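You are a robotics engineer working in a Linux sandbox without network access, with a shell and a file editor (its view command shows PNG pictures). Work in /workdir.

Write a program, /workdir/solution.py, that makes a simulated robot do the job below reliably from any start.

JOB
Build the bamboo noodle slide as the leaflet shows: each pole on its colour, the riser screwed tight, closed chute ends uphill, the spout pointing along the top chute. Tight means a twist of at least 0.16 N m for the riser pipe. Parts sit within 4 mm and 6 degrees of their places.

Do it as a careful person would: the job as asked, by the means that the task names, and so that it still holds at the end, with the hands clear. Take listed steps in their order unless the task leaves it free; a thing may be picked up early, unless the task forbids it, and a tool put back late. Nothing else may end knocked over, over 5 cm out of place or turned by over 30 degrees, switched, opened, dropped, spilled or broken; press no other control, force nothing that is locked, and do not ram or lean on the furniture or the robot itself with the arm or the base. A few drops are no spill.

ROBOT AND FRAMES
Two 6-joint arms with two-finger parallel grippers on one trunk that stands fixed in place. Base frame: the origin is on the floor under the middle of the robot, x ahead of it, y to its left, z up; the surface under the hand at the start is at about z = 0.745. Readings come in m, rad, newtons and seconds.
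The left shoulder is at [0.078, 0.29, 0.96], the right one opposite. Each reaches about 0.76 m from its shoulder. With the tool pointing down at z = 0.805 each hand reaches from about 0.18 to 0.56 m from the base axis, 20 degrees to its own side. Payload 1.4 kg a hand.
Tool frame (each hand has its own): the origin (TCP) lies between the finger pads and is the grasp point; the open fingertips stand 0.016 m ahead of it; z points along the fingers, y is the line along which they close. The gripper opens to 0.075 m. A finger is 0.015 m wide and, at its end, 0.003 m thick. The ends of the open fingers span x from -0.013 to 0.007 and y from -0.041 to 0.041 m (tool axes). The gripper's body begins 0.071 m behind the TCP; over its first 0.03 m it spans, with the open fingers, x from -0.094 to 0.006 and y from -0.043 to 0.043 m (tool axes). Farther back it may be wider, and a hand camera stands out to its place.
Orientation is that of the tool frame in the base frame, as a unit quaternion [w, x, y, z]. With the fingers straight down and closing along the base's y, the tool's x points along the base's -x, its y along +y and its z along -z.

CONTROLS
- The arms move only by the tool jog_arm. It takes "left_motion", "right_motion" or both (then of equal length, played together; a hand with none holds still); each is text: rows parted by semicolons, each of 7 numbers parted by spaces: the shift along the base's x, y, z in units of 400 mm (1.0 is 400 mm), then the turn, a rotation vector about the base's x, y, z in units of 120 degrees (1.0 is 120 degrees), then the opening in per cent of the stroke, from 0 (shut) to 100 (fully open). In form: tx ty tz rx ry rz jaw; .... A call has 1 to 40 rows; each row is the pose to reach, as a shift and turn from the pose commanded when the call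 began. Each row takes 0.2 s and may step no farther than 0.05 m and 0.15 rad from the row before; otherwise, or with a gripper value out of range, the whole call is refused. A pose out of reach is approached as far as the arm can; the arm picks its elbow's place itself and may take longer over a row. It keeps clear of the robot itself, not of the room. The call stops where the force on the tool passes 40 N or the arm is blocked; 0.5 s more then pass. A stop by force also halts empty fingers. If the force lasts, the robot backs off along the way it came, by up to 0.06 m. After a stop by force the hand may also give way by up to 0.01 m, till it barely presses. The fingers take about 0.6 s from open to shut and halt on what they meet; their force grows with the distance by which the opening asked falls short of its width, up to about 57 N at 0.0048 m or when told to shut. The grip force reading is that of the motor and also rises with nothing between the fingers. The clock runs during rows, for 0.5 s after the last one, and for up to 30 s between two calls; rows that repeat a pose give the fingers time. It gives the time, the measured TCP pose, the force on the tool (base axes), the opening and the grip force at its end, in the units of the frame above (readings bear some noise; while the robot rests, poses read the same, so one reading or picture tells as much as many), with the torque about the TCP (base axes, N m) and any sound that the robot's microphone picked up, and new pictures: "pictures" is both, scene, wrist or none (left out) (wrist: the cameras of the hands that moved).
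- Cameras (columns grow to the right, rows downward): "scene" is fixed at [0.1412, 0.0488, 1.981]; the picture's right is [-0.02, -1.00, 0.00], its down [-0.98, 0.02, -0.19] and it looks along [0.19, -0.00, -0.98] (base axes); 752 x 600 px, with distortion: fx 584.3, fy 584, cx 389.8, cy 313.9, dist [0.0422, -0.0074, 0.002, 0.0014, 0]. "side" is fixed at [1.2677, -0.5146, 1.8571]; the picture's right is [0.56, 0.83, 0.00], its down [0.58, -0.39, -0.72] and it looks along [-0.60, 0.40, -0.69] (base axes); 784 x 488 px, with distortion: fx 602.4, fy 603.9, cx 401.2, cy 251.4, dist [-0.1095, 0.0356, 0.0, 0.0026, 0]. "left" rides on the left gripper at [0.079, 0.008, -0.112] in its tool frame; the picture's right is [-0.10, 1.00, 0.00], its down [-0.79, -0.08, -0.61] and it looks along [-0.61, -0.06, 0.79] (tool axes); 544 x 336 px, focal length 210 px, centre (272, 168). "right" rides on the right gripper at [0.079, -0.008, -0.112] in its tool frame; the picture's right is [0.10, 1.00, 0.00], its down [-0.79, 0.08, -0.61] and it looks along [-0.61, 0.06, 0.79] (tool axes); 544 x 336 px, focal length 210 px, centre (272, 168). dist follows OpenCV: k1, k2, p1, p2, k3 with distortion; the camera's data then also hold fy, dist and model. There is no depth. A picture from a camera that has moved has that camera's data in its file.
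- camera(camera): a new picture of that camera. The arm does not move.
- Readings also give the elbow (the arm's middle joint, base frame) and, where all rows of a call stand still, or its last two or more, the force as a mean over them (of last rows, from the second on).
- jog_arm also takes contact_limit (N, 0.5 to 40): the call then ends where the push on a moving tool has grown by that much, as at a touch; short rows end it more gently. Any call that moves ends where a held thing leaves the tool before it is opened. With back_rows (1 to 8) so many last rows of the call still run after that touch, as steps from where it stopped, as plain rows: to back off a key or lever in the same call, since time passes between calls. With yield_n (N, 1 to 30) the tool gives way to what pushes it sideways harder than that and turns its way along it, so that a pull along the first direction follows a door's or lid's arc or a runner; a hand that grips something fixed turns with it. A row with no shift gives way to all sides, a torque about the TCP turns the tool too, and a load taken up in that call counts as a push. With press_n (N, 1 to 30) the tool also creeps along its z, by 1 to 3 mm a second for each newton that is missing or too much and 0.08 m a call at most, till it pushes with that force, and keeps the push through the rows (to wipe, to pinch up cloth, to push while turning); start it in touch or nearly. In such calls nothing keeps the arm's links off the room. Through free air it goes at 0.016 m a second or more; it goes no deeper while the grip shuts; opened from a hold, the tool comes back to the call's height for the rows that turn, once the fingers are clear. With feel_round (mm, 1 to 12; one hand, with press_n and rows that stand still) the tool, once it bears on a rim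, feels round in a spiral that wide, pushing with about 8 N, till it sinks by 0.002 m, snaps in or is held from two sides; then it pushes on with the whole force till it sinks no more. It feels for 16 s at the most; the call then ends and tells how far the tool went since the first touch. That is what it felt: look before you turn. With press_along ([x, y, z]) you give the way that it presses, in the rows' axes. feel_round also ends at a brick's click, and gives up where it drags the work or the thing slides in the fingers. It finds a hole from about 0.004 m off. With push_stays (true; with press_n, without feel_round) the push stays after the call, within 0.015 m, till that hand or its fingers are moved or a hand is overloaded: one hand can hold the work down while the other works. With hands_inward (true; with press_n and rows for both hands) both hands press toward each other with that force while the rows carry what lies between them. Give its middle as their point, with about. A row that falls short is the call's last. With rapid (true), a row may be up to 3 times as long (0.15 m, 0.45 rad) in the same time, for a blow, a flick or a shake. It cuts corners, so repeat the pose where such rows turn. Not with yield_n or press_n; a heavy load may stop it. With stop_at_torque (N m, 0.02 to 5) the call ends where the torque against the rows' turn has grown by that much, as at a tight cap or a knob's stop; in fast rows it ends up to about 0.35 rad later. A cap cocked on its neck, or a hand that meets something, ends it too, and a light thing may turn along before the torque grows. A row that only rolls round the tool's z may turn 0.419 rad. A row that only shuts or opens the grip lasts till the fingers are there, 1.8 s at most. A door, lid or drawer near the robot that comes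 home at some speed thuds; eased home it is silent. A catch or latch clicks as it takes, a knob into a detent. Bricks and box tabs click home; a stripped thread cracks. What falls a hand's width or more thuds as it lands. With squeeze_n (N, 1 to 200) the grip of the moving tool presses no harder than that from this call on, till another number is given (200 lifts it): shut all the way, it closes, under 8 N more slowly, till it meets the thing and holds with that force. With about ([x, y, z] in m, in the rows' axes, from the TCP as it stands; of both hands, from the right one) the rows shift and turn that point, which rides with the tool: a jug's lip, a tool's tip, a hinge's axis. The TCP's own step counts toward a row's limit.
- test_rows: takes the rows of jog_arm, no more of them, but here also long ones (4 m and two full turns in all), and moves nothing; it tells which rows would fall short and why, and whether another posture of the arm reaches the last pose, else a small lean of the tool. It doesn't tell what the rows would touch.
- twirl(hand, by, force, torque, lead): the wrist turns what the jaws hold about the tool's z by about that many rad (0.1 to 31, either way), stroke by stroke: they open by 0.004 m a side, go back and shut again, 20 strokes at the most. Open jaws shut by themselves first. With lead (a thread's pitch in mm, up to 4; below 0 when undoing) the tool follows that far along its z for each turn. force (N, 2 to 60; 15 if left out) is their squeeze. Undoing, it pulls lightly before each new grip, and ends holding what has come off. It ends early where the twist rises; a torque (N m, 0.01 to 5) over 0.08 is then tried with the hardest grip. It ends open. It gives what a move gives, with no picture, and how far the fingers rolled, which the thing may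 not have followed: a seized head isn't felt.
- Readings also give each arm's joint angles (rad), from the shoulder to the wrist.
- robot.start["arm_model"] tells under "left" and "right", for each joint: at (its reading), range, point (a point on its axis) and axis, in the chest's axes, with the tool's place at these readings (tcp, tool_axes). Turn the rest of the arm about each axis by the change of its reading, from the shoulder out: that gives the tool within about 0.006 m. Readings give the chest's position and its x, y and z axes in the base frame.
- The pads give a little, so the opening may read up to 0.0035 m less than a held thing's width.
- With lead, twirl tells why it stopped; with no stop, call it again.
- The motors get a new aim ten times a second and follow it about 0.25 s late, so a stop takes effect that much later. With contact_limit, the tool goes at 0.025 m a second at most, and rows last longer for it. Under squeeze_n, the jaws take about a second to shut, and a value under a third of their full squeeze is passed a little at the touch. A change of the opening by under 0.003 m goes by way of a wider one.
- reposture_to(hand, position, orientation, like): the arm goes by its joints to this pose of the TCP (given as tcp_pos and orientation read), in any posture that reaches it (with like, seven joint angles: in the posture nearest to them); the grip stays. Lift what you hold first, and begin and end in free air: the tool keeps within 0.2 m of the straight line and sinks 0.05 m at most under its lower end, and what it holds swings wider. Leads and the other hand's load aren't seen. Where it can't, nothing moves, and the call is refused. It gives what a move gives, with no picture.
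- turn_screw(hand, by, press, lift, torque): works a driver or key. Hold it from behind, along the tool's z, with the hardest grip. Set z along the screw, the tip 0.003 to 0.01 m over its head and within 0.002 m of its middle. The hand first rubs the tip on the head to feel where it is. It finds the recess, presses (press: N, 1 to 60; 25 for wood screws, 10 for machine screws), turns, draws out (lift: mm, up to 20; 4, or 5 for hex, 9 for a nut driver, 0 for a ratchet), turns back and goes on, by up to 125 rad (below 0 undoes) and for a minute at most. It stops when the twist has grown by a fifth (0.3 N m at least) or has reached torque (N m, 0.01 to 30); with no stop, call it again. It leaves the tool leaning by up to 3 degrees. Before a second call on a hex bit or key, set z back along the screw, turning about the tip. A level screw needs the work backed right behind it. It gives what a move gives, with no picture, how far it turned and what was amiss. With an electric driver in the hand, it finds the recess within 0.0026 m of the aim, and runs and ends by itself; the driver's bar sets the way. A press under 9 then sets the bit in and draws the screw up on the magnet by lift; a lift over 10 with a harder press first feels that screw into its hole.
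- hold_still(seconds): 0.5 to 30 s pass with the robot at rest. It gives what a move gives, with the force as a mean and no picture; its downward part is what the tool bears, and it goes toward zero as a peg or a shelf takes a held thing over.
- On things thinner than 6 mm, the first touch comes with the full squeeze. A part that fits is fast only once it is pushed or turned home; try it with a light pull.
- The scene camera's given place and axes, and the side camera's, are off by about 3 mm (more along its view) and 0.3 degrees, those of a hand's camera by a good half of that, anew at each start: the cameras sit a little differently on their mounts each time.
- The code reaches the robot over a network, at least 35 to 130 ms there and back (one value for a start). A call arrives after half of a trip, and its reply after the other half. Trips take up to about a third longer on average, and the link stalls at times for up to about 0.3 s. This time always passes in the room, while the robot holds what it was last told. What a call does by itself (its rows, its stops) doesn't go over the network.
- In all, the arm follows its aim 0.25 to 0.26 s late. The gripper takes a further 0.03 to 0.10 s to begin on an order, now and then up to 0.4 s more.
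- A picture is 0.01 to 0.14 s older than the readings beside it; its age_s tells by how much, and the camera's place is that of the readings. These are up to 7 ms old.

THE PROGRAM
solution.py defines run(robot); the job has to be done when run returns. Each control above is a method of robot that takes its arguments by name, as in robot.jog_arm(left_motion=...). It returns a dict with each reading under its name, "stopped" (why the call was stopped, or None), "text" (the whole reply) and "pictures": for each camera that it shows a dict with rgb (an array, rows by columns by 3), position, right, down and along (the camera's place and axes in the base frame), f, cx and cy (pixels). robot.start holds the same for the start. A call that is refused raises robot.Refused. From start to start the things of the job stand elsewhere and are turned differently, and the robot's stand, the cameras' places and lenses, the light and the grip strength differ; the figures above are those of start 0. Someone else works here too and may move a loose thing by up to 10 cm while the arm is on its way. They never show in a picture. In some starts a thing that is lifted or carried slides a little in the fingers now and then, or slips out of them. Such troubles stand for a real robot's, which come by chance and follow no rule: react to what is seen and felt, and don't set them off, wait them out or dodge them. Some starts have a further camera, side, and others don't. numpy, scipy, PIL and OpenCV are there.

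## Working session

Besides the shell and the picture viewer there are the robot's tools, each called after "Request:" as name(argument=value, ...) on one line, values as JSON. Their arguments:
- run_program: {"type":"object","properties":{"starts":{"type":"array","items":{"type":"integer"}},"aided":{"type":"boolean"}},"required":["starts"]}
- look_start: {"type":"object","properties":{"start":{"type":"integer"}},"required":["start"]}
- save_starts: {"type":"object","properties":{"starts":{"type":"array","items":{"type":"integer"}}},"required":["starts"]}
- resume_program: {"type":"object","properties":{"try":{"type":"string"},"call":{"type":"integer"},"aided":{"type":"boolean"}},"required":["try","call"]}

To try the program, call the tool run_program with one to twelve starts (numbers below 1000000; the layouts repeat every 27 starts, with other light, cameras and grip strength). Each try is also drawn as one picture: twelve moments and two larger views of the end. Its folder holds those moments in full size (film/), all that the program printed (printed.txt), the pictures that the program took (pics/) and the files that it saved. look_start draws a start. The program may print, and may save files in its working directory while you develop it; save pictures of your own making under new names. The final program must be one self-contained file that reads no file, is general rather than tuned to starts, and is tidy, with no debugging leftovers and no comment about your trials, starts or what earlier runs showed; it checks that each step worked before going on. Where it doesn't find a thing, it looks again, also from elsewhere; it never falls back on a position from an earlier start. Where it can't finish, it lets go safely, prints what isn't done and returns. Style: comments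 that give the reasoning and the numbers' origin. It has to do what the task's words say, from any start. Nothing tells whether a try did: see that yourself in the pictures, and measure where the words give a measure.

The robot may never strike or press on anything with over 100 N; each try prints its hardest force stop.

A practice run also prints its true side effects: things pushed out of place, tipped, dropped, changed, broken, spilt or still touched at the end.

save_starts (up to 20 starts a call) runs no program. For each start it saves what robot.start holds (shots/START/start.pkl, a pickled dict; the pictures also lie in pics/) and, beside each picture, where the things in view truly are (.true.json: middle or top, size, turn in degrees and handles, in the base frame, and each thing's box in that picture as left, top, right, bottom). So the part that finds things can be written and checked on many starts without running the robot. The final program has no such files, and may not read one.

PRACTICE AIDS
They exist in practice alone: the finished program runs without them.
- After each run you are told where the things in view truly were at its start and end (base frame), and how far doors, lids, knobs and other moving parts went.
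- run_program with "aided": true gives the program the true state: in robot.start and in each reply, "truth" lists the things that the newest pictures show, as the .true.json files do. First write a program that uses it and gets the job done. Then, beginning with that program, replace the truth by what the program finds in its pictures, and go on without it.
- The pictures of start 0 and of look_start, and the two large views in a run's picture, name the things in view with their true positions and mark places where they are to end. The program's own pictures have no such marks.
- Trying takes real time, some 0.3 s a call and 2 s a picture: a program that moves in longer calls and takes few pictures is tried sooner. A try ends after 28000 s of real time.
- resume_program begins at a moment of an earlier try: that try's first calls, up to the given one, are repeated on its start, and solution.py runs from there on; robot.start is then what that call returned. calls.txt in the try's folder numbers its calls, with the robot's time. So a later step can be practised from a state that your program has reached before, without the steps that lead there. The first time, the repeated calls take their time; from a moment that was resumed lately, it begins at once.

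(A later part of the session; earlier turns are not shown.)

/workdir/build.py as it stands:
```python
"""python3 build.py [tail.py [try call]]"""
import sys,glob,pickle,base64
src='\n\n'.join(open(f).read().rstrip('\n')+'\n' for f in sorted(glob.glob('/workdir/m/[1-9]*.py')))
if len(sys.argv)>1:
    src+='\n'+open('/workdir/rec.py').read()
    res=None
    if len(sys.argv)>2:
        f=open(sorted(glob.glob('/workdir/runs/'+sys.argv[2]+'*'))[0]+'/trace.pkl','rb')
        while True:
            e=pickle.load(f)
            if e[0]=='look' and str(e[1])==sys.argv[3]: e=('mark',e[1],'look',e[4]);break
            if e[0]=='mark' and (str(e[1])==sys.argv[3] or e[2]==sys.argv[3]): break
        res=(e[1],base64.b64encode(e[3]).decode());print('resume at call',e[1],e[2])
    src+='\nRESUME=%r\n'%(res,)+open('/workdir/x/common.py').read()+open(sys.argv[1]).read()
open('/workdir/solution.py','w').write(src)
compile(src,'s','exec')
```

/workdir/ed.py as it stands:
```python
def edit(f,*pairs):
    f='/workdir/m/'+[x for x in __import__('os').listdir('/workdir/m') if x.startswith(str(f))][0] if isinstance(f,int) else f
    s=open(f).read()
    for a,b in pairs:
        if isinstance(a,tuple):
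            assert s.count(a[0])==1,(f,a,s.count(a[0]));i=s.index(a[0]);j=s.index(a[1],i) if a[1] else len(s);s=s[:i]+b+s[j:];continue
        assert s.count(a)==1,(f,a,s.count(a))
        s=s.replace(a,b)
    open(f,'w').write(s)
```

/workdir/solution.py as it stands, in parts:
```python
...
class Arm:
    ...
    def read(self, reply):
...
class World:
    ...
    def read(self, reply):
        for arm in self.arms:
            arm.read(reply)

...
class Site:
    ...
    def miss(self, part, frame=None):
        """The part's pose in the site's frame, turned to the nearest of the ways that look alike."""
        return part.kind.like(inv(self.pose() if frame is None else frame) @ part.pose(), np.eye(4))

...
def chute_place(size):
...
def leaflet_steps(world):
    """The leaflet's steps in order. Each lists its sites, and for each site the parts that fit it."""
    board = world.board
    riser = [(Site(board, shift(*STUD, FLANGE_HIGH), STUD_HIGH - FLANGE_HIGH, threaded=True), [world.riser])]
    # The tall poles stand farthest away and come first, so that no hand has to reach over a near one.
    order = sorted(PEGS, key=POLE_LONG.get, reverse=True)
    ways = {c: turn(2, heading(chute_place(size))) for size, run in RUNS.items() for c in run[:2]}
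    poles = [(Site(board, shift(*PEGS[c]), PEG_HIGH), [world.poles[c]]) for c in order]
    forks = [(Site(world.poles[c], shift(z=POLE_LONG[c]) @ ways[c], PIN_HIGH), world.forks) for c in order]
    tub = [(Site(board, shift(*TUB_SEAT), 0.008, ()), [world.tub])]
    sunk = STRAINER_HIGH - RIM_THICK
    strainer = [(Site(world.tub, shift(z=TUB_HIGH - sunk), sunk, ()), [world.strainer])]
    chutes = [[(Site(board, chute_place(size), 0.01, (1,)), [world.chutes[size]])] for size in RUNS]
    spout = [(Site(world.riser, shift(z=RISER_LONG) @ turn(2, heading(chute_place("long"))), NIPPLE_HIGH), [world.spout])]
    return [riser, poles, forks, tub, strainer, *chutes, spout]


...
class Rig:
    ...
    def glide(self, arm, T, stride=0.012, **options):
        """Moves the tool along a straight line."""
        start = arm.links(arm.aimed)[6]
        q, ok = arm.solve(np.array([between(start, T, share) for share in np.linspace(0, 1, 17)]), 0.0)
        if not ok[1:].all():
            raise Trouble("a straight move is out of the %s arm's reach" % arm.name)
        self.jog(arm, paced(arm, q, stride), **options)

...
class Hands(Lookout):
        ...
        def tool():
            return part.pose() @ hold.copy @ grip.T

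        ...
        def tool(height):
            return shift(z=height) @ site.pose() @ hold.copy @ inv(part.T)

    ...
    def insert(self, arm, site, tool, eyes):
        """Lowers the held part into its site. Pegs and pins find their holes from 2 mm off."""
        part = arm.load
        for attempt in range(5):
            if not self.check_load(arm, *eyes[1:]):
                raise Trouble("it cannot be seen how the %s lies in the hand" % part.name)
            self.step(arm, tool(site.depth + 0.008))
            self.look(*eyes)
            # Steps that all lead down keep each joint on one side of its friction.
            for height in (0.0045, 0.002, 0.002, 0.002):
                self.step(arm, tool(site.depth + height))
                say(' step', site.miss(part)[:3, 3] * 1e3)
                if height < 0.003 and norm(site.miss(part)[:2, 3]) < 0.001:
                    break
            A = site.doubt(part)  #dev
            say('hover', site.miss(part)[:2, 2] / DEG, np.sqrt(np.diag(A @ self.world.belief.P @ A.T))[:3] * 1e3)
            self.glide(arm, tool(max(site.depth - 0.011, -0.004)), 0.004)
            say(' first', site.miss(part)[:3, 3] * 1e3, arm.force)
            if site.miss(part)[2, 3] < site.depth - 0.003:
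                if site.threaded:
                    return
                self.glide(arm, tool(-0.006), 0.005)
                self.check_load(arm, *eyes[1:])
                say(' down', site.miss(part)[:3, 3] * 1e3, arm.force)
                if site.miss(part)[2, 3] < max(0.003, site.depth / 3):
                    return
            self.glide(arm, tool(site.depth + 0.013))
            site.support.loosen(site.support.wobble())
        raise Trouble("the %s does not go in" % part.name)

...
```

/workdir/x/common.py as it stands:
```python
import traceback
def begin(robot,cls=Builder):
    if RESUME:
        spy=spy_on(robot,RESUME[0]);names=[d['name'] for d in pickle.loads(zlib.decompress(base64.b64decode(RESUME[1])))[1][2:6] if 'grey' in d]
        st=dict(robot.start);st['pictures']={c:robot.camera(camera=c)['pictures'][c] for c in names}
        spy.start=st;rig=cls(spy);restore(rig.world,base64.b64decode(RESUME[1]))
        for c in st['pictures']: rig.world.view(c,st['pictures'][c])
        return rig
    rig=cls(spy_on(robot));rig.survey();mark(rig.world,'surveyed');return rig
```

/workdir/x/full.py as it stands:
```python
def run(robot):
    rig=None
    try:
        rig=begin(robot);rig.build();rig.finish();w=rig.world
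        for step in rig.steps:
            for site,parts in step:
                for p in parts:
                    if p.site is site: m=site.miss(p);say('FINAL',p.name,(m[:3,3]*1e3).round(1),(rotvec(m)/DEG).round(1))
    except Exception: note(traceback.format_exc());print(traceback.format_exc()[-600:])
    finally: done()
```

```bash
cd /workdir && ls runs/022_start39 | head; ls runs/022_start39/pics | tail -3; cat runs/022_start39/printed.txt | tail -5; grep FINAL runs/022_start39/log.txt; cat chk.py | head -40; cat m/20_shapes.py
```

```text
calls.txt
film
film.png
log.txt
pics
printed.txt
solution.py
trace.pkl
995_right.png
999_left.json
999_left.png
the slide is built
[995 1720s] FINAL riser [-0.1 -0.1  0.9] [-0.  0.  0.]
[995 1720s] FINAL yellow pole [ 0.1 -0.4  0.5] [-0.1  0.   0. ]
[995 1720s] FINAL black pole [0.1 0.4 0. ] [-0.1  0.1  0. ]
[995 1720s] FINAL blue pole [0.2 0.  0.2] [-0.1 -0.1 -0. ]
[995 1720s] FINAL white pole [0.2 0.2 0.2] [-0.   0.1  0. ]
[995 1720s] FINAL red pole [ 0.1 -0.   0.5] [-0.4  0.2  0. ]
[995 1720s] FINAL fork [0.4 0.  0.1] [0.  0.2 0.1]
[995 1720s] FINAL fork [0.  0.2 0. ] [ 0.1 -0.  -0.1]
[995 1720s] FINAL fork [ 0.2 -0.5  0. ] [-0.1 -0.1 -0. ]
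[995 1720s] FINAL fork [-0.1 -0.7  0.1] [-0.   0.2 -0. ]
[995 1720s] FINAL fork [ 0.  -0.2  0.2] [ 0.  -0.2  0.1]
[995 1720s] FINAL tub [ 0.8 -0.1  0.6] [ 0.3  0.1 -0. ]
[995 1720s] FINAL strainer [ 0.  -0.5 -1.2] [-0.5  0.2  0. ]
[995 1720s] FINAL medium chute [-3.  -1.7  0.8] [0.1 0.4 0.1]
[995 1720s] FINAL short chute [-1.2  0.5  0.2] [ 0.1  0.1 -0.2]
[995 1720s] FINAL long chute [1.6 2.6 0.5] [0.7 0.2 0.2]
[995 1720s] FINAL spout [-0.4 -0.   0.3] [-0.3  1.1  1.1]
exec(open('dev.py').read())
for run in sys.argv[1:]:
    m=[e for e in trace(run) if e[0]=='mark' and e[2]=='surveyed'][0];w=world_of(run,m[3]);P=true_poses(w,truth(int(run.split('start')[1])%27));o=[]
    off=np.median([w.poles[c].pose()[:3,3]-P[w.poles[c]][:3,3] for c in PEGS],0)
    for b in w.things:
        if b.T is None: o.append(b.name+':MISSING');continue
        if b in P or b.name=='fork':
            c=[T for k,T in P.items() if k.name==b.name];T=min(c,key=lambda T:norm(T[:3,3]-b.pose()[:3,3]))
            d=norm(T[:3,3]+off-b.pose()[:3,3])*1e3;a=abs(wrap(heading(T)-heading(b.pose()),b.kind.period))/DEG if b.kind.period else 0
            if d>2.5 or a>2: o.append('%s:%.0fmm/%.0fdeg'%(b.name,d,a))
    print(run,(off*1e3).round(1),o)
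# ------------------------------------------------------------------------------------------ models

# Colour of each material relative to the grey bench top, which cancels a camera's colour cast:
# log(red / green), log(green / blue), their tolerances, and the range of log(green) from shade to
# full light. None stands for a surface of unknown colour.
COLOURS = {
    "any": None,
    "robot": None,
    "bench": (0.01, 0.01, 0.05, 0.06, -0.80, 0.30),
    "board": (0.335, 0.355, 0.07, 0.09, -0.65, 0.25),
    "wood": (0.11, 0.25, 0.05, 0.08, -0.55, 0.70),
    "red": (1.05, 0.09, 0.25, 0.18, -1.45, -0.50),
    "white": (-0.03, -0.03, 0.06, 0.08, 0.05, 0.90),
    "blue": (-0.45, -0.61, 0.18, 0.18, -0.95, -0.10),
    "black": (-0.01, 0.00, 0.09, 0.12, -1.65, -0.50),
    "yellow": (0.13, 1.08, 0.08, 0.30, -0.20, 0.70),
    "brass": (0.21, 0.60, 0.10, 0.22, -0.85, 0.55),
    "green": (-0.17, 0.57, 0.07, 0.16, -1.00, 0.40),
    "cane": (0.03, 0.27, 0.04, 0.08, -0.25, 0.75),
    "pith": (0.02, 0.23, 0.04, 0.08, 0.10, 0.85),
    "rack": (0.15, 0.30, 0.05, 0.08, -0.70, 0.25),
    "hoop": (0.50, 0.50, 0.25, 0.25, -1.30, 0.00),
    "wicker": (0.15, 0.42, 0.05, 0.10, -0.75, 0.50),
    "paper": (0.00, 0.01, 0.04, 0.06, 0.00, 1.00),
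}
MATERIAL = {name: i for i, name in enumerate(COLOURS)}
ANY, ROBOT, BENCH = MATERIAL["any"], MATERIAL["robot"], MATERIAL["bench"]


def loft(rings, paints, ends, cap=None):
    """Closed mesh through rings of equally many points: (points, triangles, materials).

    A paint is the material of one band, or a list with one for each of its panels."""
    rings = np.asarray(rings, float)
    k, n = rings.shape[:2]
    faces, names = [], []
    for i in range(k - 1):
        for j in range(n):
            a, b = i * n + j, i * n + (j + 1) % n
            faces += [(a, b, b + n), (a, b + n, a + n)]
            names += [paints[i] if isinstance(paints[i], str) else paints[i][j]] * 2
    for t in cap or [(0, j, j + 1) for j in range(1, n - 1)]:
        faces += [t[::-1], tuple((k - 1) * n + v for v in t)]
        names += ends
    return rings.reshape(-1, 3), np.array(faces), np.array([MATERIAL[m] for m in names])


def lathe(profile, paints, ends, n=20):
    a = np.arange(n) * 2 * PI / n
    return loft([np.c_[r * np.cos(a), r * np.sin(a), np.full(n, z)] for r, z in profile], paints, ends)


def rod(r, z0, z1, paint, n=16):
    return lathe([(r, z0), (r, z1)], [paint], [paint] * 2, n)


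def dowel(r, z0, z1, chamfer, paint):
    return lathe([(r, z0), (r, z1 - chamfer), (r - chamfer, z1)], [paint] * 2, [paint] * 2, 16)


def box(lo, hi, paint):
    ring = [(lo[0], lo[1]), (hi[0], lo[1]), (hi[0], hi[1]), (lo[0], hi[1])]
    return loft([[(x, y, z) for x, y in ring] for z in (lo[2], hi[2])], [paint], [paint] * 2)


def trough(under, over, x0, x1, outside, inside, rim):
    """Prism along x between a lower and an upper line of (y, z) points."""
    n = len(under)
    ring = list(under) + list(over)[::-1]
    cap = [t for j in range(n - 1) for t in ((j, j + 1, 2 * n - 2 - j), (j, 2 * n - 2 - j, 2 * n - 1 - j))]
    panels = [outside] * (n - 1) + [rim] + [inside] * (n - 1) + [rim]
    return loft([[(x, y, z) for y, z in ring] for x in (x0, x1)], [panels], [rim] * 2, cap)


def moved(T, piece):
    return (apply(T, piece[0]),) + piece[1:]


class Shape:
    """A mesh with its edges, for predicting how a thing looks."""

    def __init__(self, *pieces):
        first = np.cumsum([0] + [len(p[0]) for p in pieces])
        self.points = np.vstack([p[0] for p in pieces])
        self.faces = np.vstack([p[1] + k for p, k in zip(pieces, first)])
        self.paint = np.concatenate([p[2] for p in pieces])
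        t = self.points[self.faces]
        doubled = np.cross(t[:, 1] - t[:, 0], t[:, 2] - t[:, 0])
        self.normals, self.areas = unit(doubled), norm(doubled) / 2
        self.levels = (self.normals * t[:, 0]).sum(1)
        edges = np.sort(np.vstack([self.faces[:, k] for k in ([0, 1], [1, 2], [2, 0])]), 1)
        order = np.lexsort(edges.T)
        edges, sides = edges[order][::2], np.tile(np.arange(len(t)), 3)[order].reshape(-1, 2)
        flat = (self.normals[sides[:, 0]] * self.normals[sides[:, 1]]).sum(1)
        repainted = self.paint[sides[:, 0]] != self.paint[sides[:, 1]]
        keep = (flat < 0.9999) | repainted
        self.edges, self.sides, self.sharp = edges[keep], sides[keep], ((flat < 0.8) | repainted)[keep]
        self.middle = (self.points.min(0) + self.points.max(0)) / 2
        self.radius = norm(self.points - self.middle).max()

    def scatter(self, n):
        """Evenly strewn surface points with their normals and materials, and the area of each."""
        total = np.cumsum(self.areas)
        k = np.searchsorted(total, (np.arange(n) + 0.5) / n * total[-1])
        weights = np.random.default_rng(0).dirichlet(np.ones(3), n)
        points = np.einsum("nk,nkc->nc", weights, self.points[self.faces[k]])
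        return points, self.normals[k], self.paint[k], total[-1] / n


# What must not be hit is described more coarsely: a solid is a box around the frame T, with its
# upright edges rounded by "corner" and all of it padded. What moves is a set of balls (x, y, z, r).
Solid = namedtuple("Solid", "T half corner pad")


def block(lo, hi, T=np.eye(4)):
    lo, hi = np.array(lo, float), np.array(hi, float)
    return Solid(T @ shift(*(lo + hi) / 2), (hi - lo) / 2, 0.0, 0.0)


def drum(r, z0, z1, x=0.0, y=0.0):
    return Solid(shift(x, y, (z0 + z1) / 2), np.array([r, r, (z1 - z0) / 2]), r, 0.0)


def beads(a, b, r):
    n = int(math.dist(a, b) / r) + 2
    return np.c_[np.linspace(a, b, n), np.full(n, r)]


def wreath(radius, z, r, n=16):
    a = np.arange(n) * 2 * PI / n
    return np.c_[radius * np.cos(a), radius * np.sin(a), np.full(n, z), np.full(n, r)]


# Places on the board, from the middle of its top, with x away from the robot and y to the left.
# These and the parts' sizes below are the kit's own dimensions.
PEGS = {"red": (-0.078, -0.1385), "white": (-0.0054, -0.155), "blue": (0.0842, -0.155),
        "black": (0.088, -0.0706), "yellow": (0.088, 0.0983)}
STUD, TUB_SEAT, POST = (0.088, 0.1842), (-0.052, 0.108), (-0.078, 0.0007)
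BOARD_THICK, PEG_HIGH, FLANGE_HIGH, STUD_HIGH, POST_HIGH = 0.017, 0.026, 0.004, 0.016, 0.057
POLE_LONG = {"red": 0.073, "white": 0.119, "blue": 0.13, "black": 0.1757, "yellow": 0.196}
PIN_HIGH, RISER_LONG, NIPPLE_HIGH = 0.013, 0.261, 0.014
CHUTE_LONG = {"short": 0.19, "medium": 0.27, "long": 0.30}
CHUTE_DEEP, SADDLE_HIGH, TUB_HIGH, STRAINER_HIGH, RIM_THICK = 0.024, 0.0178, 0.048, 0.025, 0.008
RACK_THICK, FEET = 0.0195, 0.002
RACK_SLOTS = {"blue": (-0.03, 0.06), "red": (-0.03, 0.0), "white": (-0.03, -0.06),
              "yellow": (0.03, 0.06), "riser": (0.03, 0.0), "black": (0.03, -0.06)}


class Kind:
    """All that is known of a sort of thing before it is seen. Its frame is at its foot, z up."""

    def __init__(self, pieces, solids, balls=None, period=2 * PI, grips=(), falls=(), upright=np.eye(4), skews=(0,)):
        self.pieces, self.shape, self.solids, self.balls = pieces, Shape(*pieces), solids, balls
        self.period = period          # it looks the same after this turn about z; 0 if it is round
        self.copies = turn(2, np.arange(0, 2 * PI - 0.01, period or 15 * DEG))
        self.grips = list(grips)
        self.skews = np.array(skews)  # turns about z that the closing jaws take out of it
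        self.rests = [upright] + [shift(z=-apply(T, self.shape.points)[:, 2].min()) @ T for T in falls]

    def like(self, T, other):
        """Of the poses that look the same as T, the one that is turned most like the other pose."""
        yaw = heading(inv(other) @ T)
        return T @ turn(2, (wrap(yaw, self.period) if self.period else 0.0) - yaw)


# A way to hold a thing: the tool's pose in the thing's frame, the width between the pads, the
# opening to come in with, and how much worse it is than the best way.
Grip = namedtuple("Grip", "T width opening cost")


def degrees(first, last, step=15):
    return np.arange(first, last + 1, step) * DEG


def pinch(at, yaw, tilt, beyond, width, opening, cost):
    """The grip whose fingertips, 16 mm ahead of the TCP, reach this far beyond the origin of "at"."""
    return Grip(at @ aim(yaw, tilt) @ shift(0.002, 0, beyond - 0.016), width, opening, cost)


def pipe_grips(top, width, pin):
    """Across the pipe, at some depth under its top; the hand can only come from above near the top."""
    grips = [pinch(shift(z=top - d), 0, t, 0.013, width, 0.05, abs(t - 0.7) * 0.3 + 2 * d)
             for d in np.arange(0.012, top - 0.035, 0.025) for t in degrees(-15, 135) if d < 0.02 or t > 0.7]
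    # A fallen pipe needs fingertips that keep off the bench. If it has rolled against something, only
    # its pin may be free; the flat fronts of the fingers then face the cane, or else they lean away.
    grips += [pinch(shift(z=z), 0, side * t, 0.007, width, width + 0.012, 0.8 + 2 * abs(z - 0.6 * top))
              for z in np.arange(top - 0.012, 0.008, -0.015) for t in degrees(45, 120) for side in (1, -1)]
    return grips + [pinch(shift(z=top + (0.011 if t > 0 else 0.008)), 0, t, 0.005, pin, pin + 0.008, 2.5)
                    for t in (*degrees(45, 90), *degrees(-45, -30))]


def fork_piece():
    half = [(0.0115, SADDLE_HIGH), (0.0232, 0.0274), (0.0289, 0.04), (0.034, 0.04)]
    over = [(-y, z) for y, z in half[::-1]] + half
    return trough([(y, 0) for y, _ in over], over, -0.011, 0.011, "wood", "wood", "wood")


def fork_kind():
    balls = np.vstack([beads((0, -0.024, 0.01), (0, 0.024, 0.01), 0.013),
                       [(0, 0.027, 0.03, 0.013), (0, -0.027, 0.03, 0.013)]])
    # Best are the flat faces under the saddle. A fork that is hard to reach is pinched by its near
    # horn, or across its ends, which fit the jaws with only 3.5 mm to spare on each side.
    tilts = sorted({*degrees(-165, 180), *degrees(-52.5, 52.5)})
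    grips = [pinch(shift(z=0.0095 + 0.007 * abs(math.sin(t))), PI / 2, t, 0.006, 0.022, 0.04, 0.3 * abs(t)) for t in tilts]
    grips += [pinch(shift(0, -0.026 * np.sign(t), 0.024), PI / 2, t, 0.005, 0.022, 0.04, 1 + 0.3 * abs(t)) for t in tilts if t]
    grips += [pinch(shift(z=z), 0, t, 0.005, 0.068, STROKE, 1 + 30 * z + 0.3 * abs(t)) for t in tilts for z in (0.018, 0.031)]
    # One that has fallen flat in a narrow place is first fetched out with one finger in its saddle.
    saddle = shift(0.006, 0, SADDLE_HIGH / 2) @ turn(1, PI / 2) @ turn(2, PI / 2)
    grips += [pinch(saddle, yaw, t, 0.005, SADDLE_HIGH, 0.028, 1.5) for yaw in (0, PI) for t in degrees(-15, 30)]
    return Kind([fork_piece()], [block((-0.011, -0.034, 0), (0.011, 0.034, 0.04))], balls, PI, grips,
                [turn(1, PI / 2), turn(0, PI), turn(0, PI / 2)], skews=degrees(-30, 30))


def board_kind():
    plate = (-0.125, -0.21, -BOARD_THICK), (0.125, 0.21, 0)
    post = (-0.02, -0.011, 0), (0.02, 0.011, POST_HIGH)
    pieces = [box(*plate, "board"), moved(shift(*POST), box(*post, "wood")),
              moved(shift(*POST, POST_HIGH) @ turn(2, PI / 2), fork_piece()),
              moved(shift(*STUD), rod(0.018, 0, FLANGE_HIGH, "brass", 20)),
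              moved(shift(*STUD), dowel(0.0075, FLANGE_HIGH, STUD_HIGH, 0.0006, "brass"))]
    solids = [block(*plate), drum(0.009, 0, STUD_HIGH, *STUD), block(*post, shift(*POST)),
              block((-0.034, -0.011, 0), (0.034, 0.011, 0.04), shift(*POST, POST_HIGH))]
    for colour, at in PEGS.items():
        pieces += [moved(shift(*at), rod(0.021, 0, 0.0003, colour, 24)),
                   moved(shift(*at), dowel(0.0085, 0.0003, PEG_HIGH, 0.0014, "wood"))]
        solids.append(drum(0.009, 0, PEG_HIGH, *at))
    solids.append(block((0.125, 0.176, -0.017), (0.141, 0.192, 0)))      # the hose fitting
    for k in range(4):
        cleat, T = ((0.0685, -0.01, 0), (0.0739, 0.01, 0.0082)), shift(*TUB_SEAT) @ turn(2, (k + 0.5) * PI / 2)
        pieces.append(moved(T, box(*cleat, "wood")))
        solids.append(block(*cleat, T))
    # It is slid by its post. A hand that points along the push bends least.
    grips = [pinch(shift(*POST, z), 0, t, 0.01, 0.022, 0.045, 10 * z - 0.5 * t) for z in (0.035, 0.05, 0.065) for t in degrees(-15, 45)]
    return Kind(pieces, solids, grips=grips, upright=shift(z=BOARD_THICK + FEET))


def pole_kind(colour):
    top, r, band = POLE_LONG[colour], 0.0146, 0.0153
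    low, high = top - 0.024, top - 0.007
    profile = [(r, 0), (r, low), (band, low + 0.0001), (band, high - 0.0001), (r, high), (r, top)]
    pieces = [lathe(profile, ["green", colour, colour, colour, "green"], ["green", "pith"]),
              dowel(0.005, top, top + PIN_HIGH, 0.001, "wood")]
    solids = [drum(0.015, 0, top), drum(0.005, top, top + PIN_HIGH)]
    return Kind(pieces, solids, beads((0, 0, 0.012), (0, 0, top), 0.016), 0, pipe_grips(top, 0.03, 0.01),
                [turn(1, PI / 2)])


def riser_kind():
    r, top = 0.0155, RISER_LONG
    pieces = [lathe([(0.0162, 0), (0.0162, 0.0237), (r, 0.024), (r, top)], ["brass", "brass", "green"], ["brass", "green"]),
              dowel(0.007, top, top + NIPPLE_HIGH, 0.001, "brass")]
    solids = [drum(r, 0, top), drum(0.008, top, top + NIPPLE_HIGH)]
    return Kind(pieces, solids, beads((0, 0, 0.012), (0, 0, top), 0.017), 0, pipe_grips(top, 0.031, 0.014),
                [turn(1, PI / 2)])


def wall_grips(radius, z, width, slope):
    """One finger inside the wall and one outside, along its slope; its curve makes a tilt costly."""
    return [pinch(shift(0, side * radius, z) @ turn(0, -side * slope), 0, t, 0.008, width, width + 0.024, t * t)
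            for side in (1, -1) for t in degrees(-30, 45)]


def tub_kind():
    heights = [0, 0.011, 0.015, 0.0335, 0.0375, TUB_HIGH]
    profile = [(0.0646 + 0.035 * z, z) for z in heights] + [(0.0608, TUB_HIGH), (0.0608, 0.006)]
    paints = ["wood", "hoop", "wood", "hoop", "wood", "wood", "wood"]
    return Kind([lathe(profile, paints, ["wood", "wood"], 32)], [drum(0.066, 0, TUB_HIGH)],
                np.vstack([wreath(0.05, 0.014, 0.018), wreath(0.05, 0.034, 0.018)]), 0,
                wall_grips(0.063, TUB_HIGH - 0.012, 0.006, 0), [turn(0, PI)])


def strainer_kind():
    top, under = STRAINER_HIGH, STRAINER_HIGH - RIM_THICK
    profile = [(0.049, 0), (0.0568, under), (0.0674, under), (0.0674, top), (0.056, top), (0.0475, 0.0045)]
    return Kind([lathe(profile, ["wicker"] * 5, ["wicker"] * 2, 32)], [drum(0.068, 0, top)],
                wreath(0.055, 0.012, 0.014, 20), 0, wall_grips(0.0617, top, 0.0114, 12 * DEG), [turn(0, PI)])


def spout_kind():
    root, tip = (0.012, 0, 0.0233), (0.068, 0, 0.0164)
    half = math.dist(root, tip) / 2
    pieces = [lathe([(0.016, 0), (0.016, 0.034), (0.0148, 0.034)], ["green"] * 2, ["green", "pith"]),
              moved(along(root, tip), rod(0.006, -half, half, "green", 12))]
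    solids = [drum(0.016, 0, 0.034), block((0, -0.006, 0.014), (0.069, 0.006, 0.028))]
    balls = np.vstack([(0, 0, 0.017, 0.021), beads((0.02, 0, 0.021), (0.064, 0, 0.021), 0.008)])
    grips = [pinch(shift(z=0.019), a + b, t, 0.011, 0.032, 0.05, 0.5 * abs(a) + 0.2 * abs(t))
             for a in degrees(-30, 30) for b in (0, PI) for t in degrees(-165, 180)]
    # A fallen one lies on its side and on its nozzle's tip, rolled by 8.5 degrees. It is taken by the nozzle.
    nozzle = shift(0.032, 0, 0.0208) @ turn(1, 7 * DEG)
    grips += [pinch(nozzle @ turn(0, roll), yaw, -t * math.cos(yaw), 0.004, 0.012, 0.019, 1.2 + 0.2 * t)
              for roll in degrees(-165, 180) for yaw in (0, PI) for t in degrees(0, 45)]
    falls = [turn(1, 8.5 * DEG) @ turn(0, side * PI / 2) for side in (1, -1)] + [turn(0, PI)]
    return Kind(pieces, solids, balls, grips=grips, falls=falls)


def chute_kind(size):
    """Half a cane along x, closed at its end toward -x."""
    end, a = CHUTE_LONG[size] / 2, np.linspace(-PI / 2, PI / 2, 9)
    under = list(zip(0.0262 * np.sin(a), CHUTE_DEEP - 0.026 * np.cos(a)))
    over = list(zip(0.0208 * np.sin(a), CHUTE_DEEP - 0.0208 * np.cos(a)))
    wall = [(y, min(z, 0.0229)) for y, z in over]
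    pieces = [trough(under, over, -end, end, "green", "cane", "cane"),
              trough(wall, [(y, 0.023) for y, _ in over], -end + 0.0001, -end + 0.007, "wicker", "wicker", "wicker")]
    balls = np.vstack([beads((0.01 - end, y, 0.013), (end - 0.01, y, 0.013), 0.015) for y in (-0.012, 0.012)])
    # Across the rims, where it is widest; away from the middle its weight twists it in the fingers.
    grips = [pinch(shift(x, 0, 0.019), a, t, 0.011, 0.052, 0.068, 0.2 * abs(t) + 300 * x * x)
             for x in np.arange(-0.075, 0.076, 0.015) for a in (0, PI) for t in degrees(-165, 180)]
    # High up and far out the hand has to lean across it. It then pinches the near wall, where that
    # slopes by 20 degrees.
    for side in (1, -1):
        near = shift(z=CHUTE_DEEP) @ turn(0, side * 20 * DEG) @ shift(y=-side * 0.023)
        grips += [pinch(near @ shift(x), a, t, 0.008, 0.0065, 0.023, 0.6 + 0.3 * abs(t) + 300 * x * x)
                  for x in np.arange(-0.045, 0.046, 0.015) for a in (0, PI) for t in degrees(-45, 45)]
    return Kind(pieces, [block((-end, -0.026, 0), (end, 0.026, CHUTE_DEEP))], balls, grips=grips, falls=[turn(0, PI)])


def rack_kind():
    plate = (-0.054, -0.084, FEET), (0.054, 0.084, RACK_THICK)
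    pegs = [drum(0.008, 0, RACK_THICK + PEG_HIGH, *at) for at in RACK_SLOTS.values()]
    return Kind([box(*plate, "rack")], [block(*plate)] + pegs)


def leaflet_kind():
    """An A3 sheet that leans back by 30 degrees on a prop."""
    sheet, lean = ((0, -0.21, 0), (0.002, 0.21, 0.297)), turn(1, 30 * DEG)
    return Kind([moved(lean, box(*sheet, "paper"))],
                [block((-0.004, -0.215, 0), (0.1, 0.215, 0.3), lean), block((0.03, -0.215, 0), (0.2, 0.215, 0.05))])
```

```bash
cd /workdir && grep -n "depth" m/*.py | grep -v "^m/75" | cut -c1-170; cat m/60_plan.py
```

```text
m/20_shapes.py:181:    """Across the pipe, at some depth under its top; the hand can only come from above near the top."""
m/40_sight.py:80:        depth, paint, owner = np.full(len(uv), 9.0), np.full(len(uv), ANY), np.full(len(uv), -1)
m/40_sight.py:87:        depth[i], paint[i], owner[i] = z[order], self.paint[j], self.owner[j]
m/40_sight.py:88:        return depth, paint, owner
m/40_sight.py:137:        depth, paint, owner = (x.reshape(4, -1) for x in rays.at(beside.reshape(-1, 2)))
m/40_sight.py:139:        masked = (paint == ROBOT) & ~mine & (depth < P[:, 2] + 0.01)
m/40_sight.py:140:        ok = (depth[:2].min(0) > P[:, 2] - 0.0015) & mine[:2].any(0) & ~masked.any(0)
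m/55_sites.py:7:    def __init__(self, support, local, depth=0.0, guided=(0, 1), threaded=False):
m/55_sites.py:8:        self.support, self.local, self.depth, self.guided, self.threaded = support, local, depth, guided, threaded
m/65_find.py:21:        self.depth, paint, _ = (a.astype(np.float32) for a in world.rays(view, self.scenery).image(self.step))
m/65_find.py:53:        weight *= self.view.shows(P) & (sample(self.depth, np.round(uv)) > P[..., 2] - 0.012)
m/72_lookout.py:121:            if norm(site.miss(body)[:2, 3]) < 0.005 and abs(site.miss(body)[2, 3]) < site.depth:
# ---------------------------------------------------------------------------------------- planning

FURNITURE = [block(*SHELF), drum(0.045, 0.8, 2.0, -0.01),
             drum(0.06, 0.8, 1.0, 0.06, 0.3), drum(0.06, 0.8, 1.0, 0.06, -0.3),
             # Other people's work stands beyond these lines.
             block((0.15, 0.78, 0.6), (2, 2, 1.05)), block((0.15, -2, 0.6), (2, -0.7, 1.05))]
FAR = 0.04                                    # larger gaps are not told apart
JOINT_REACH = np.array([0.5, 0.5, 0.45, 0.3, 0.22, 0.14])     # rough lever of each joint


def gaps(solids, points, radii):
    """Gap between each ball and the nearest solid; points is (..., balls, 3)."""
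    P, r = points.reshape(-1, 3), np.broadcast_to(radii, points.shape[:-1]).ravel()
    gap = np.full(len(P), FAR)
    if not len(P):
        return gap.reshape(points.shape[:-1])
    lo, hi = (P - r[:, None] - FAR).T.copy(), (P + r[:, None] + FAR).T.copy()
    least, most = lo.min(1), hi.max(1)
    for T, half, corner, pad in solids:
        extent = np.abs(T[:3, :3]) @ half + pad
        a, b = T[:3, 3] - extent, T[:3, 3] + extent
        if (a > most).any() or (b < least).any():
            continue
        k = np.flatnonzero((lo[2] < b[2]) & (lo[1] < b[1]) & (hi[1] > a[1]) & (lo[0] < b[0]) & (hi[0] > a[0]))
        d = np.abs((P[k] - T[:3, 3]) @ T[:3, :3]) - half + [corner, corner, 0]
        flat = np.hypot(*np.maximum(d[:, :2], 0).T) + np.minimum(d[:, :2].max(1), 0) - corner
        full = np.hypot(np.maximum(flat, 0), np.maximum(d[:, 2], 0)) + np.minimum(np.maximum(flat, d[:, 2]), 0)
        gap[k] = np.minimum(gap[k], full - pad - r[k])
    return gap.reshape(points.shape[:-1])


def placed(solids, T):
    return [s._replace(T=T @ s.T) for s in solids]


def capsule(a, b, r):
    return Solid(along(a, b), np.array([0, 0, math.dist(a, b) / 2]), 0.0, r)


def arm_solids(arm, q, opening):
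    frames = arm.links(q)
    solids = [s for link, a, b, r in RODS + [UPPER_ARM] for s in placed([capsule(a, b, r)], frames[link])]
    hand = [block((-0.094, -0.048, -0.098), (0.007, 0.048, -0.066))]
    for (z0, back, thick), (z1, _, _) in zip(FINGER, FINGER[1:]):
        hand += [block((back, y, z0), (0.007, y + thick, z1)) for y in (opening / 2, -opening / 2 - thick)]
    return solids + placed(hand, frames[6])


ARM_BALLS = [(link, beads(a, b, r)) for link, a, b, r in RODS if link < 6]
FINGER_COUNT = 2 * len(FINGER_BALLS)


class Room:
    """What one arm has to keep off."""

    def __init__(self, world, arm, but=(), extra=(), alone=False):
        self.arm, other = arm, world.other(arm)
        bodies = [b for b in world.known(but) if b.parent is not arm and not (alone and b.parent is other)]
        self.solids = FURNITURE + [s for b in bodies for s in placed(b.kind.solids, b.pose())] + list(extra)
        if not alone:
            self.solids += arm_solids(other, other.q, other.width)
        self.opaque = list(self.solids)
        # As long as things are missing, the room that they may take up is shunned.
        if world.leaflet.T is None or world.rack.T is None:
            self.solids.append(block((0.55 if world.rack.T is not None else 0.39, -1, 0.6), (2, 1, 1.03)))
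        if world.surveying:
            self.solids.append(block((0.15, -1, 0.6), (2, 1, 0.8 if world.board.T is not None else 0.87)))

    def gap(self, q, opening, load=None):
        """Least gap at each posture. The load is given as balls in the tool frame.

        The fingertips are placed more exactly than the rest, which therefore counts as fatter."""
        frames = self.arm.links(q)
        balls = hand_balls(0.0)
        balls[FINGER_COUNT:, 3] += 0.003
        part = np.zeros(len(balls))
        part[:FINGER_COUNT] = np.sign(balls[:FINGER_COUNT, 1]) / 2
        if load is not None:
            balls, part = np.vstack([balls, load]), np.r_[part, np.zeros(len(load))]
        tool = frames[..., 6, :, :]
        points = apply(tool, balls[:, :3]) + tool[..., None, :3, 1] * (np.asarray(opening)[..., None] * part)[..., None]
        upper = apply(inv(frames[..., 1, :, :]), points)
        upper[..., 2] -= upper[..., 2].clip(0, 0.264)
        own = (norm(upper) - balls[:, 3] - UPPER_ARM[3]).min(-1)
        points = np.concatenate([points] + [apply(frames[..., k, :, :], b[:, :3]) for k, b in ARM_BALLS], -2)
        radii = np.concatenate([balls[:, 3]] + [b[:, 3] + 0.005 for _, b in ARM_BALLS])
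        # Heights are known best of all, so for the fingertips a gap to the bench counts threefold.
        over = points[..., 2] - radii - TABLE_Z
        over[..., :FINGER_COUNT] *= 3
        return np.minimum(np.minimum(gaps(self.solids, points, radii), over).min(-1), own)


def load_balls(arm):
    if arm.load is None:
        return None
    balls = arm.load.kind.balls
    return np.c_[apply(arm.load.T, balls[:, :3]), balls[:, 3]]


def span(a, b):
    return norm((b - a) * JOINT_REACH)


def route(room, start, goal, opening, load=None):
    """Postures between which the arm can move straight by its joints, or None.

    Where the straight way is barred, a tree of free moves is grown from each end until they meet."""
    arm, ends, rng = room.arm, np.array([start, goal]), np.random.default_rng(0)
    at_ends, widening = room.gap(ends, opening, load), 0.08

    def free_part(a, b):
        """The postures from a toward b, as far as they are free, and whether that is all the way."""
        q = np.linspace(a, b, int(span(a, b) / 0.012) + 2)[1:]
        # 18 mm are kept for the arm's lag, and less only next to an end that has less.
        wanted = np.minimum(0.018, (at_ends - 0.002 + widening * span(q[:, None], ends)).min(1))
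        # Over the shoulder's own axis the first joint would be left to chance.
        wrist = apply(inv(arm.shoulder @ turn(2, q[:, 0])) @ arm.chain(q)[:, 4], np.zeros(3))
        n = np.cumprod((room.gap(q, opening, load) > wanted) & (wrist[:, 0] > 0.06)).sum()
        return q[:n], n == len(q)

    def grow(tree, target):
        stem = tree[span(np.array([branch[-1] for branch in tree]), target).argmin()]
        q, reached = free_part(stem[-1], target)
        tree += [stem + [node] for node in q[::-5][::-1]]
        return reached and tree[-1]

    def somewhere(size):
        q = start + rng.uniform(-0.5, 1.5, 6 if rng.random() < 0.5 else 1).clip(0, 1) * (goal - start)
        lifted, ok = arm.solve(shift(*size * (unit(rng.normal(size=3)) + 0.6 * UP)) @ arm.links(q)[6])
        q = lifted if ok and rng.random() < 0.5 else q + rng.normal(size=6) * size * [2, 2, 2, 3, 2, 2]
        return q.clip(np.maximum(LOWEST, [-9, -9, 0.5, -9, -9, -9]) + 0.1, HIGHEST - 0.1)

    if free_part(start, goal)[1]:
        return ends
    trees = [[start]], [[goal]]
    for k in range(1200):
        if k % 200 == 0:
            # Most ways lead over the things, so each tree gets a trunk that rises straight up. The way
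            # out of a pocket stays narrow for a while, so each round asks less of it than the last.
            for tree, end in zip(trees, ends):
                trunk, ok = arm.solve(shift(z=np.arange(1, 8) * 0.04) @ arm.links(end)[6])
                widening = 0.08 / (1 + k / 200)
                for q in trunk[ok]:
                    grow(tree, q)
        grow(trees[k % 2], somewhere(rng.uniform(0.02, min(0.1 + k / 400, 0.35))))
        met = grow(trees[1 - k % 2], trees[k % 2][-1][-1])
        if met:
            break
    else:
        return None
    way = trees[0][-1] + trees[1][-1][-2::-1]
    for _ in range(40):
        i, j = np.sort(rng.integers(len(way) - 1, size=2))
        a, b = (way[n] + rng.random() * (way[n + 1] - way[n]) for n in (i, j))
        if i < j and free_part(a, b)[1]:
            way[i + 1:j + 1] = a, b
    short, i = [start], 0
    while i < len(way) - 1:
        i = next(j for j in range(len(way) - 1, i, -1) if j == i + 1 or free_part(way[i], way[j])[1])
        short.append(way[i])
    return np.array(short)


def strain(arm, q):
    """Cost of a posture near a joint's stop or with the elbow nearly straight."""
    return np.maximum(0.3 - arm.slack(q), 0) * 3 + np.maximum(0.9 - q[..., 2], 0) * 2


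def crowding(gap):
    return np.where(gap > 0.002, 0.004 / np.maximum(gap, 0.002) - 0.1, np.inf)


RISE, BACK_OFF = 0.04, 0.055

# A grip put to use at a site: the tool's pose is the site's, times copy, times the grip's own.
# The open hand comes from the offset way_in; slide is the part's way out from under the shelf.
# "before" is the same grip at the site that the part comes from.
Hold = namedtuple("Hold", "cost arm grip copy way_in slide before", defaults=[None] * 4)


def way_from_under(solids, kind, T):
    """The level move that gets a part out from under the shelf and keeps best off other things."""
    points = apply(T, kind.shape.points)
    under = points[(np.abs(points[:, 1]) < SHELF[1][1] + 0.01) & (points[:, 2] < SHELF[0][2] + 0.003)]
    need = SHELF[1][0] + 0.016 - under[:, 0].min(initial=1)
    if need < 0.01:
        return np.zeros(3)
    ways = need * np.c_[np.ones(9), np.linspace(-1.2, 1.2, 9), np.zeros(9)]
    balls = apply(T, kind.balls[:, :3]) + ways[:, None, None] * np.array([0.5, 1])[:, None, None]
    free = gaps(solids, balls, kind.balls[:, 3]).min((1, 2))
    return ways[np.argmax(np.minimum(free, 0.012) - 0.1 * norm(ways))]


def holds(world, part, site, offers, taking=False, held=False):
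    """Those of the offered holds that work at the site, with its cost added, the cheapest first.

    Taking and putting down are the same path, run both ways: the open hand comes in or leaves
    along its own z or upright, and the closed hand lifts or lowers the part upright."""
    kind, T, found = part.kind, site.pose(), []
    copy_, skew = grid(np.arange(len(kind.copies)), kind.skews if taking and T[2, 2] > 0.9 else [0.0])
    copies, own = kind.copies[copy_] @ turn(2, skew), placed(kind.solids, T)
    top = apply(T, kind.shape.points)[:, 2].max()
    body = hand_balls(0.0)[FINGER_COUNT:]
    # A grip that is yet to be made needs some room for the way that it turns out.
    spare = not held
    # The strainer is gripped just over the tub's rim, so the tub that it is in must not count against it.
    harmless = [part] + [world.tub] * (world.tub.T is not None and math.dist(world.tub.middle(), T[:3, 3]) < 0.02)
    for arm in world.arms:
        mine = [hold for hold in offers if hold.arm is arm]
        if not mine:
            continue
        tools = T @ copies[:, None] @ np.array([hold.grip.T for hold in mine])
        q, ok = arm.solve(tools, 0.02 + 0.05 * spare)
        if spare:
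            ok[ok] = gaps(own, apply(tools[ok], body[:, :3]), body[:, 3]).min(-1) > 0.008
        if not ok.any():
            continue
        (c, g), q = np.nonzero(ok), q[ok]
        room = Room(world, arm, harmless, alone=True)
        opening = np.minimum(np.array([hold.grip.opening for hold in mine])[g] + 0.06 * np.abs(skew[c]), STROKE)
        allowance = 0.002 * (not spare)
        gap = room.gap(q, opening) + allowance
        if taking:
            # The shutting fingers must not catch a neighbour along with the part.
            gap[room.gap(q, np.array([hold.grip.width for hold in mine])[g]) < -0.001] = -1
        c, g, q, opening, gap = (a[gap > 0.002] for a in (c, g, q, opening, gap))
        if not len(c):
            continue
        tool = tools[c, g]

        def sweep(steps):
            postures, fine = arm.solve(shift(*np.moveaxis(np.array(steps), -1, 0)) @ tool, 0.015 + 0.035 * spare)
            return np.where(fine.all(0), room.gap(postures, opening).min(0) + allowance, -1), postures[-1]

        ways = np.array([-BACK_OFF * tool[:, :3, 2], np.tile(BACK_OFF * UP, (len(tool), 1))])
        free = np.array([sweep([way * share for share in (0.3, 0.65, 1)])[0] for way in ways])
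        # Upright, the fingers only get clear of the part if they hold it near its top.
        free[1, (tool[:, 2, 3] < top - 0.035) | (np.abs(tool[:, 2, 1]) > 0.1) | (skew[c] != 0)] = -1
        way_in = ways[(free[1] > free[0] + 0.002) * 1, np.arange(len(tool))]
        slide = way_from_under(room.solids[1:], kind, T) if taking else np.zeros(3)
        lifted, high = sweep([[slide + share * RISE * UP] for share in (0.0 if slide.any() else 0.5, 1)])
        # Where the way on upward is barred, the hand is in a pocket that may have no way out.
        pocket = crowding(room.gap(arm.solve(shift(*slide + 2.2 * RISE * UP) @ tool)[0], opening))
        cost = (np.array([hold.cost for hold in mine])[g] + crowding(np.min([gap, free.max(0), lifted], 0))
                + np.minimum(pocket, 0.5) + np.maximum(strain(arm, q), strain(arm, high)) + 2.5 * np.abs(skew[c]))
        order = np.argsort(cost)[:np.isfinite(cost).sum()]
        for k in order[np.unique(g[order], return_index=True)[1]]:
            grip = mine[g[k]].grip._replace(opening=opening[k])
            found.append(Hold(cost[k], arm, grip, copies[c[k]], way_in[k], slide, mine[g[k]]))
    return sorted(found, key=lambda hold: hold.cost)


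def level_under(world, xy, but=()):
    """Height of the surface that a thing at these places would rest on."""
    z = np.full(len(xy), TABLE_Z)
    for body in (world.board, world.rack):
        if body.T is not None and body not in but:
            plate = body.kind.solids[0]
            local = apply(inv(body.pose() @ plate.T), np.c_[xy, z])
            z[(np.abs(local[:, :2]) < plate.half[:2]).all(1)] = (body.pose() @ plate.T)[2, 3] + plate.half[2]
    return z


def stations(world, part, rests, rng, shunned=()):
    """Free places on the bench or the board at which a part can be set down to be gripped anew."""
    kind, (x, y) = part.kind, world.board.T[:2, 3]
    plates = (world.board, world.rack)
    solids = [s for b in world.known([part]) for s in placed(b.kind.solids[b in plates:], b.pose())] + list(shunned)
    # The bench is sure to reach this far around the board.
    lo, hi = np.array([max(x - 0.125, SHELF[1][0] + 0.01), y - 0.46]), np.array([x + 0.3, y + 0.5])
    for _ in range(8000):
        T = shift(*rng.uniform(lo, hi)) @ turn(2, rng.uniform(-PI, PI)) @ rests[rng.integers(len(rests))]
        balls, r = apply(T, kind.balls[:, :3]), kind.balls[:, 3:]
        rim = np.vstack([balls[:, :2] + (r + 0.006) * way for way in ((1, 0), (-1, 0), (0, 1), (0, -1))])
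        level = level_under(world, rim)
        if np.ptp(level) == 0 and (rim > lo).all() and (rim < hi).all():
            column = balls + UP * (level[0] + np.array([0, 0.03, 0.06]))[:, None, None]
            if gaps(solids, column, r[:, 0]).min() > 0.015:
                yield Site(None, shift(z=level[0]) @ T)


# One transfer of a part: the hold is the one at the site, and its "before" the one to take it with.
Move = namedtuple("Move", "cost part site hold")
REGRIP = 1.2                                   # what setting a part down and taking it again costs


def lies_over(world, part):
    """A thing that lies on or over this part, so that lifting would drive the two into each other."""
    balls = apply(part.pose(), part.kind.balls[:, :3]) + UP * np.linspace(0, RISE + 0.01, 6)[:, None, None]
    for other in world.known([part]):
        gap = gaps(placed(other.kind.solids, other.pose()), balls, part.kind.balls[:, 3]).min(1)
        if gap.min() < min(gap[0], 0) - 0.005:
            return other
    return None


def all_offers(world, part, rng, whim=0.0):
    return [Hold(grip.cost + whim * rng.random(), arm, grip) for arm in world.arms for grip in part.kind.grips]


def ways_to_take(world, part, offers):
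    return [] if lies_over(world, part) else holds(world, part, Site(None, part.pose()), offers, taking=True)


def steady_rests(kind):
    """The tallest pipes would not stand safely on their own."""
    return [rest for rest in kind.rests if kind.shape.middle[2] < 0.1 or rest[2, 2] < 0.5]


def set_aside(world, part, taken, rng, held=False):
    """The cheapest move of the part, with one of these holds, to any free place; or None."""
    rests = steady_rests(part.kind)
    for some in (rests[:1], rests) if taken else ():
        moves = [Move(hold.cost, part, site, hold) for site in islice(stations(world, part, some, rng), 150)
                 for hold in holds(world, part, site, taken, held=held)[:1]]
        if moves:
            return min(moves, key=lambda move: move.cost)
    return None


def dig_out(world, part, rng):
    """The first move toward getting a part into the open: its own, or one of what hinders it most."""
    tried = []

    def ways_without(others):
        poses = [other.T for other in others]
        for other in others:
            other.T = None
        count = len(ways_to_take(world, part, offers))
        for other, T in zip(others, poses):
            other.T = T
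        return count

    def relief(other):
        return ways_without([other]) - math.dist(other.middle(), part.middle()) + 0.1 * (other in world.chutes.values())

    while part not in tried and part.kind.balls is not None:
        tried.append(part)
        offers = all_offers(world, part, rng)
        move = set_aside(world, part, ways_to_take(world, part, offers), rng)
        near = [b for b in world.known(tried + [world.riser, part.parent]) if b.kind.balls is not None
                and math.dist(b.middle()[:2], part.middle()[:2]) < 0.1 + b.kind.shape.radius]
        # Nothing is taken down for a part that could not be gripped in the open either.
        if move or not near or not ways_without(near):
            return move
        part = lies_over(world, part) or max(near, key=relief)
    return None


def next_move(world, part, goal, rng, whim=0.0, direct=True, regrip=True):
    """The first transfer on the cheapest way to the goal, or None. Whim varies a second try."""
    offers, held = all_offers(world, part, rng, whim), part.parent in world.arms
    if held:
        taken = [Hold(0.0, part.parent, part.parent.grip._replace(T=inv(part.T)))]
    else:
        taken = ways_to_take(world, part, offers)

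    def moves_to(site, then=0.0):
        return [Move(hold.cost + then, part, site, hold) for hold in holds(world, part, site, taken, held=held)[:1]]

    moves = moves_to(goal) if direct else []
    if not regrip or not taken or (moves and moves[0].cost < taken[0].cost + REGRIP + held):
        return moves[0] if moves else None
    onward, steady = holds(world, part, goal, offers), steady_rests(part.kind)
    # Each round allows for one more change of grip.
    for rests in (steady[:1], steady, steady):
        further = {}
        for k, site in enumerate(islice(stations(world, part, rests, rng), 300)):
            for up in holds(world, part, site, onward)[:1]:
                moves += moves_to(site, REGRIP + up.cost)
                for hold in [] if moves else holds(world, part, site, offers):
                    cost = min(hold.cost + REGRIP + up.cost, further.get(id(hold.before), Hold(np.inf, None, None)).cost)
                    further[id(hold.before)] = hold.before._replace(cost=cost)
            if moves and min(move.cost for move in moves) < taken[0].cost + REGRIP + 0.8 + k / 40:
                break
        if moves:
            break
        onward = onward + list(further.values())
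    if held and not moves:
        return set_aside(world, part, taken, rng, held)
    return min(moves, key=lambda move: move.cost, default=None)
```

```bash
cd /workdir && rm -rf m_bak6 && cp -r m m_bak6 && cat > e.py <<'EOF'
exec(open('ed.py').read())
edit(75,("""            self.glide(arm, tool(max(site.depth - 0.011, -0.004)), 0.004)
""","""            # A chute is let go right here. Pressed on its bed, it would slide along with the soft arm.
            if site.depth == 0 and site.miss(part)[2, 3] < 0.0045:
                arm.aimed = arm.q
                return
            self.glide(arm, tool(max(site.depth - 0.011, -0.004)), 0.004)
"""),("for attempt in range(5):","for _ in range(5):"))
edit(55,("chute_place(size), 0.01, (1,))","chute_place(size), 0.0, (1,))"))
edit(72,("abs(site.miss(body)[2, 3]) < site.depth:","abs(site.miss(body)[2, 3]) < max(site.depth, 0.01):"))
EOF
python3 e.py && python3 build.py x/full.py && wc -l solution.py
```

```text
2806 solution.py
```

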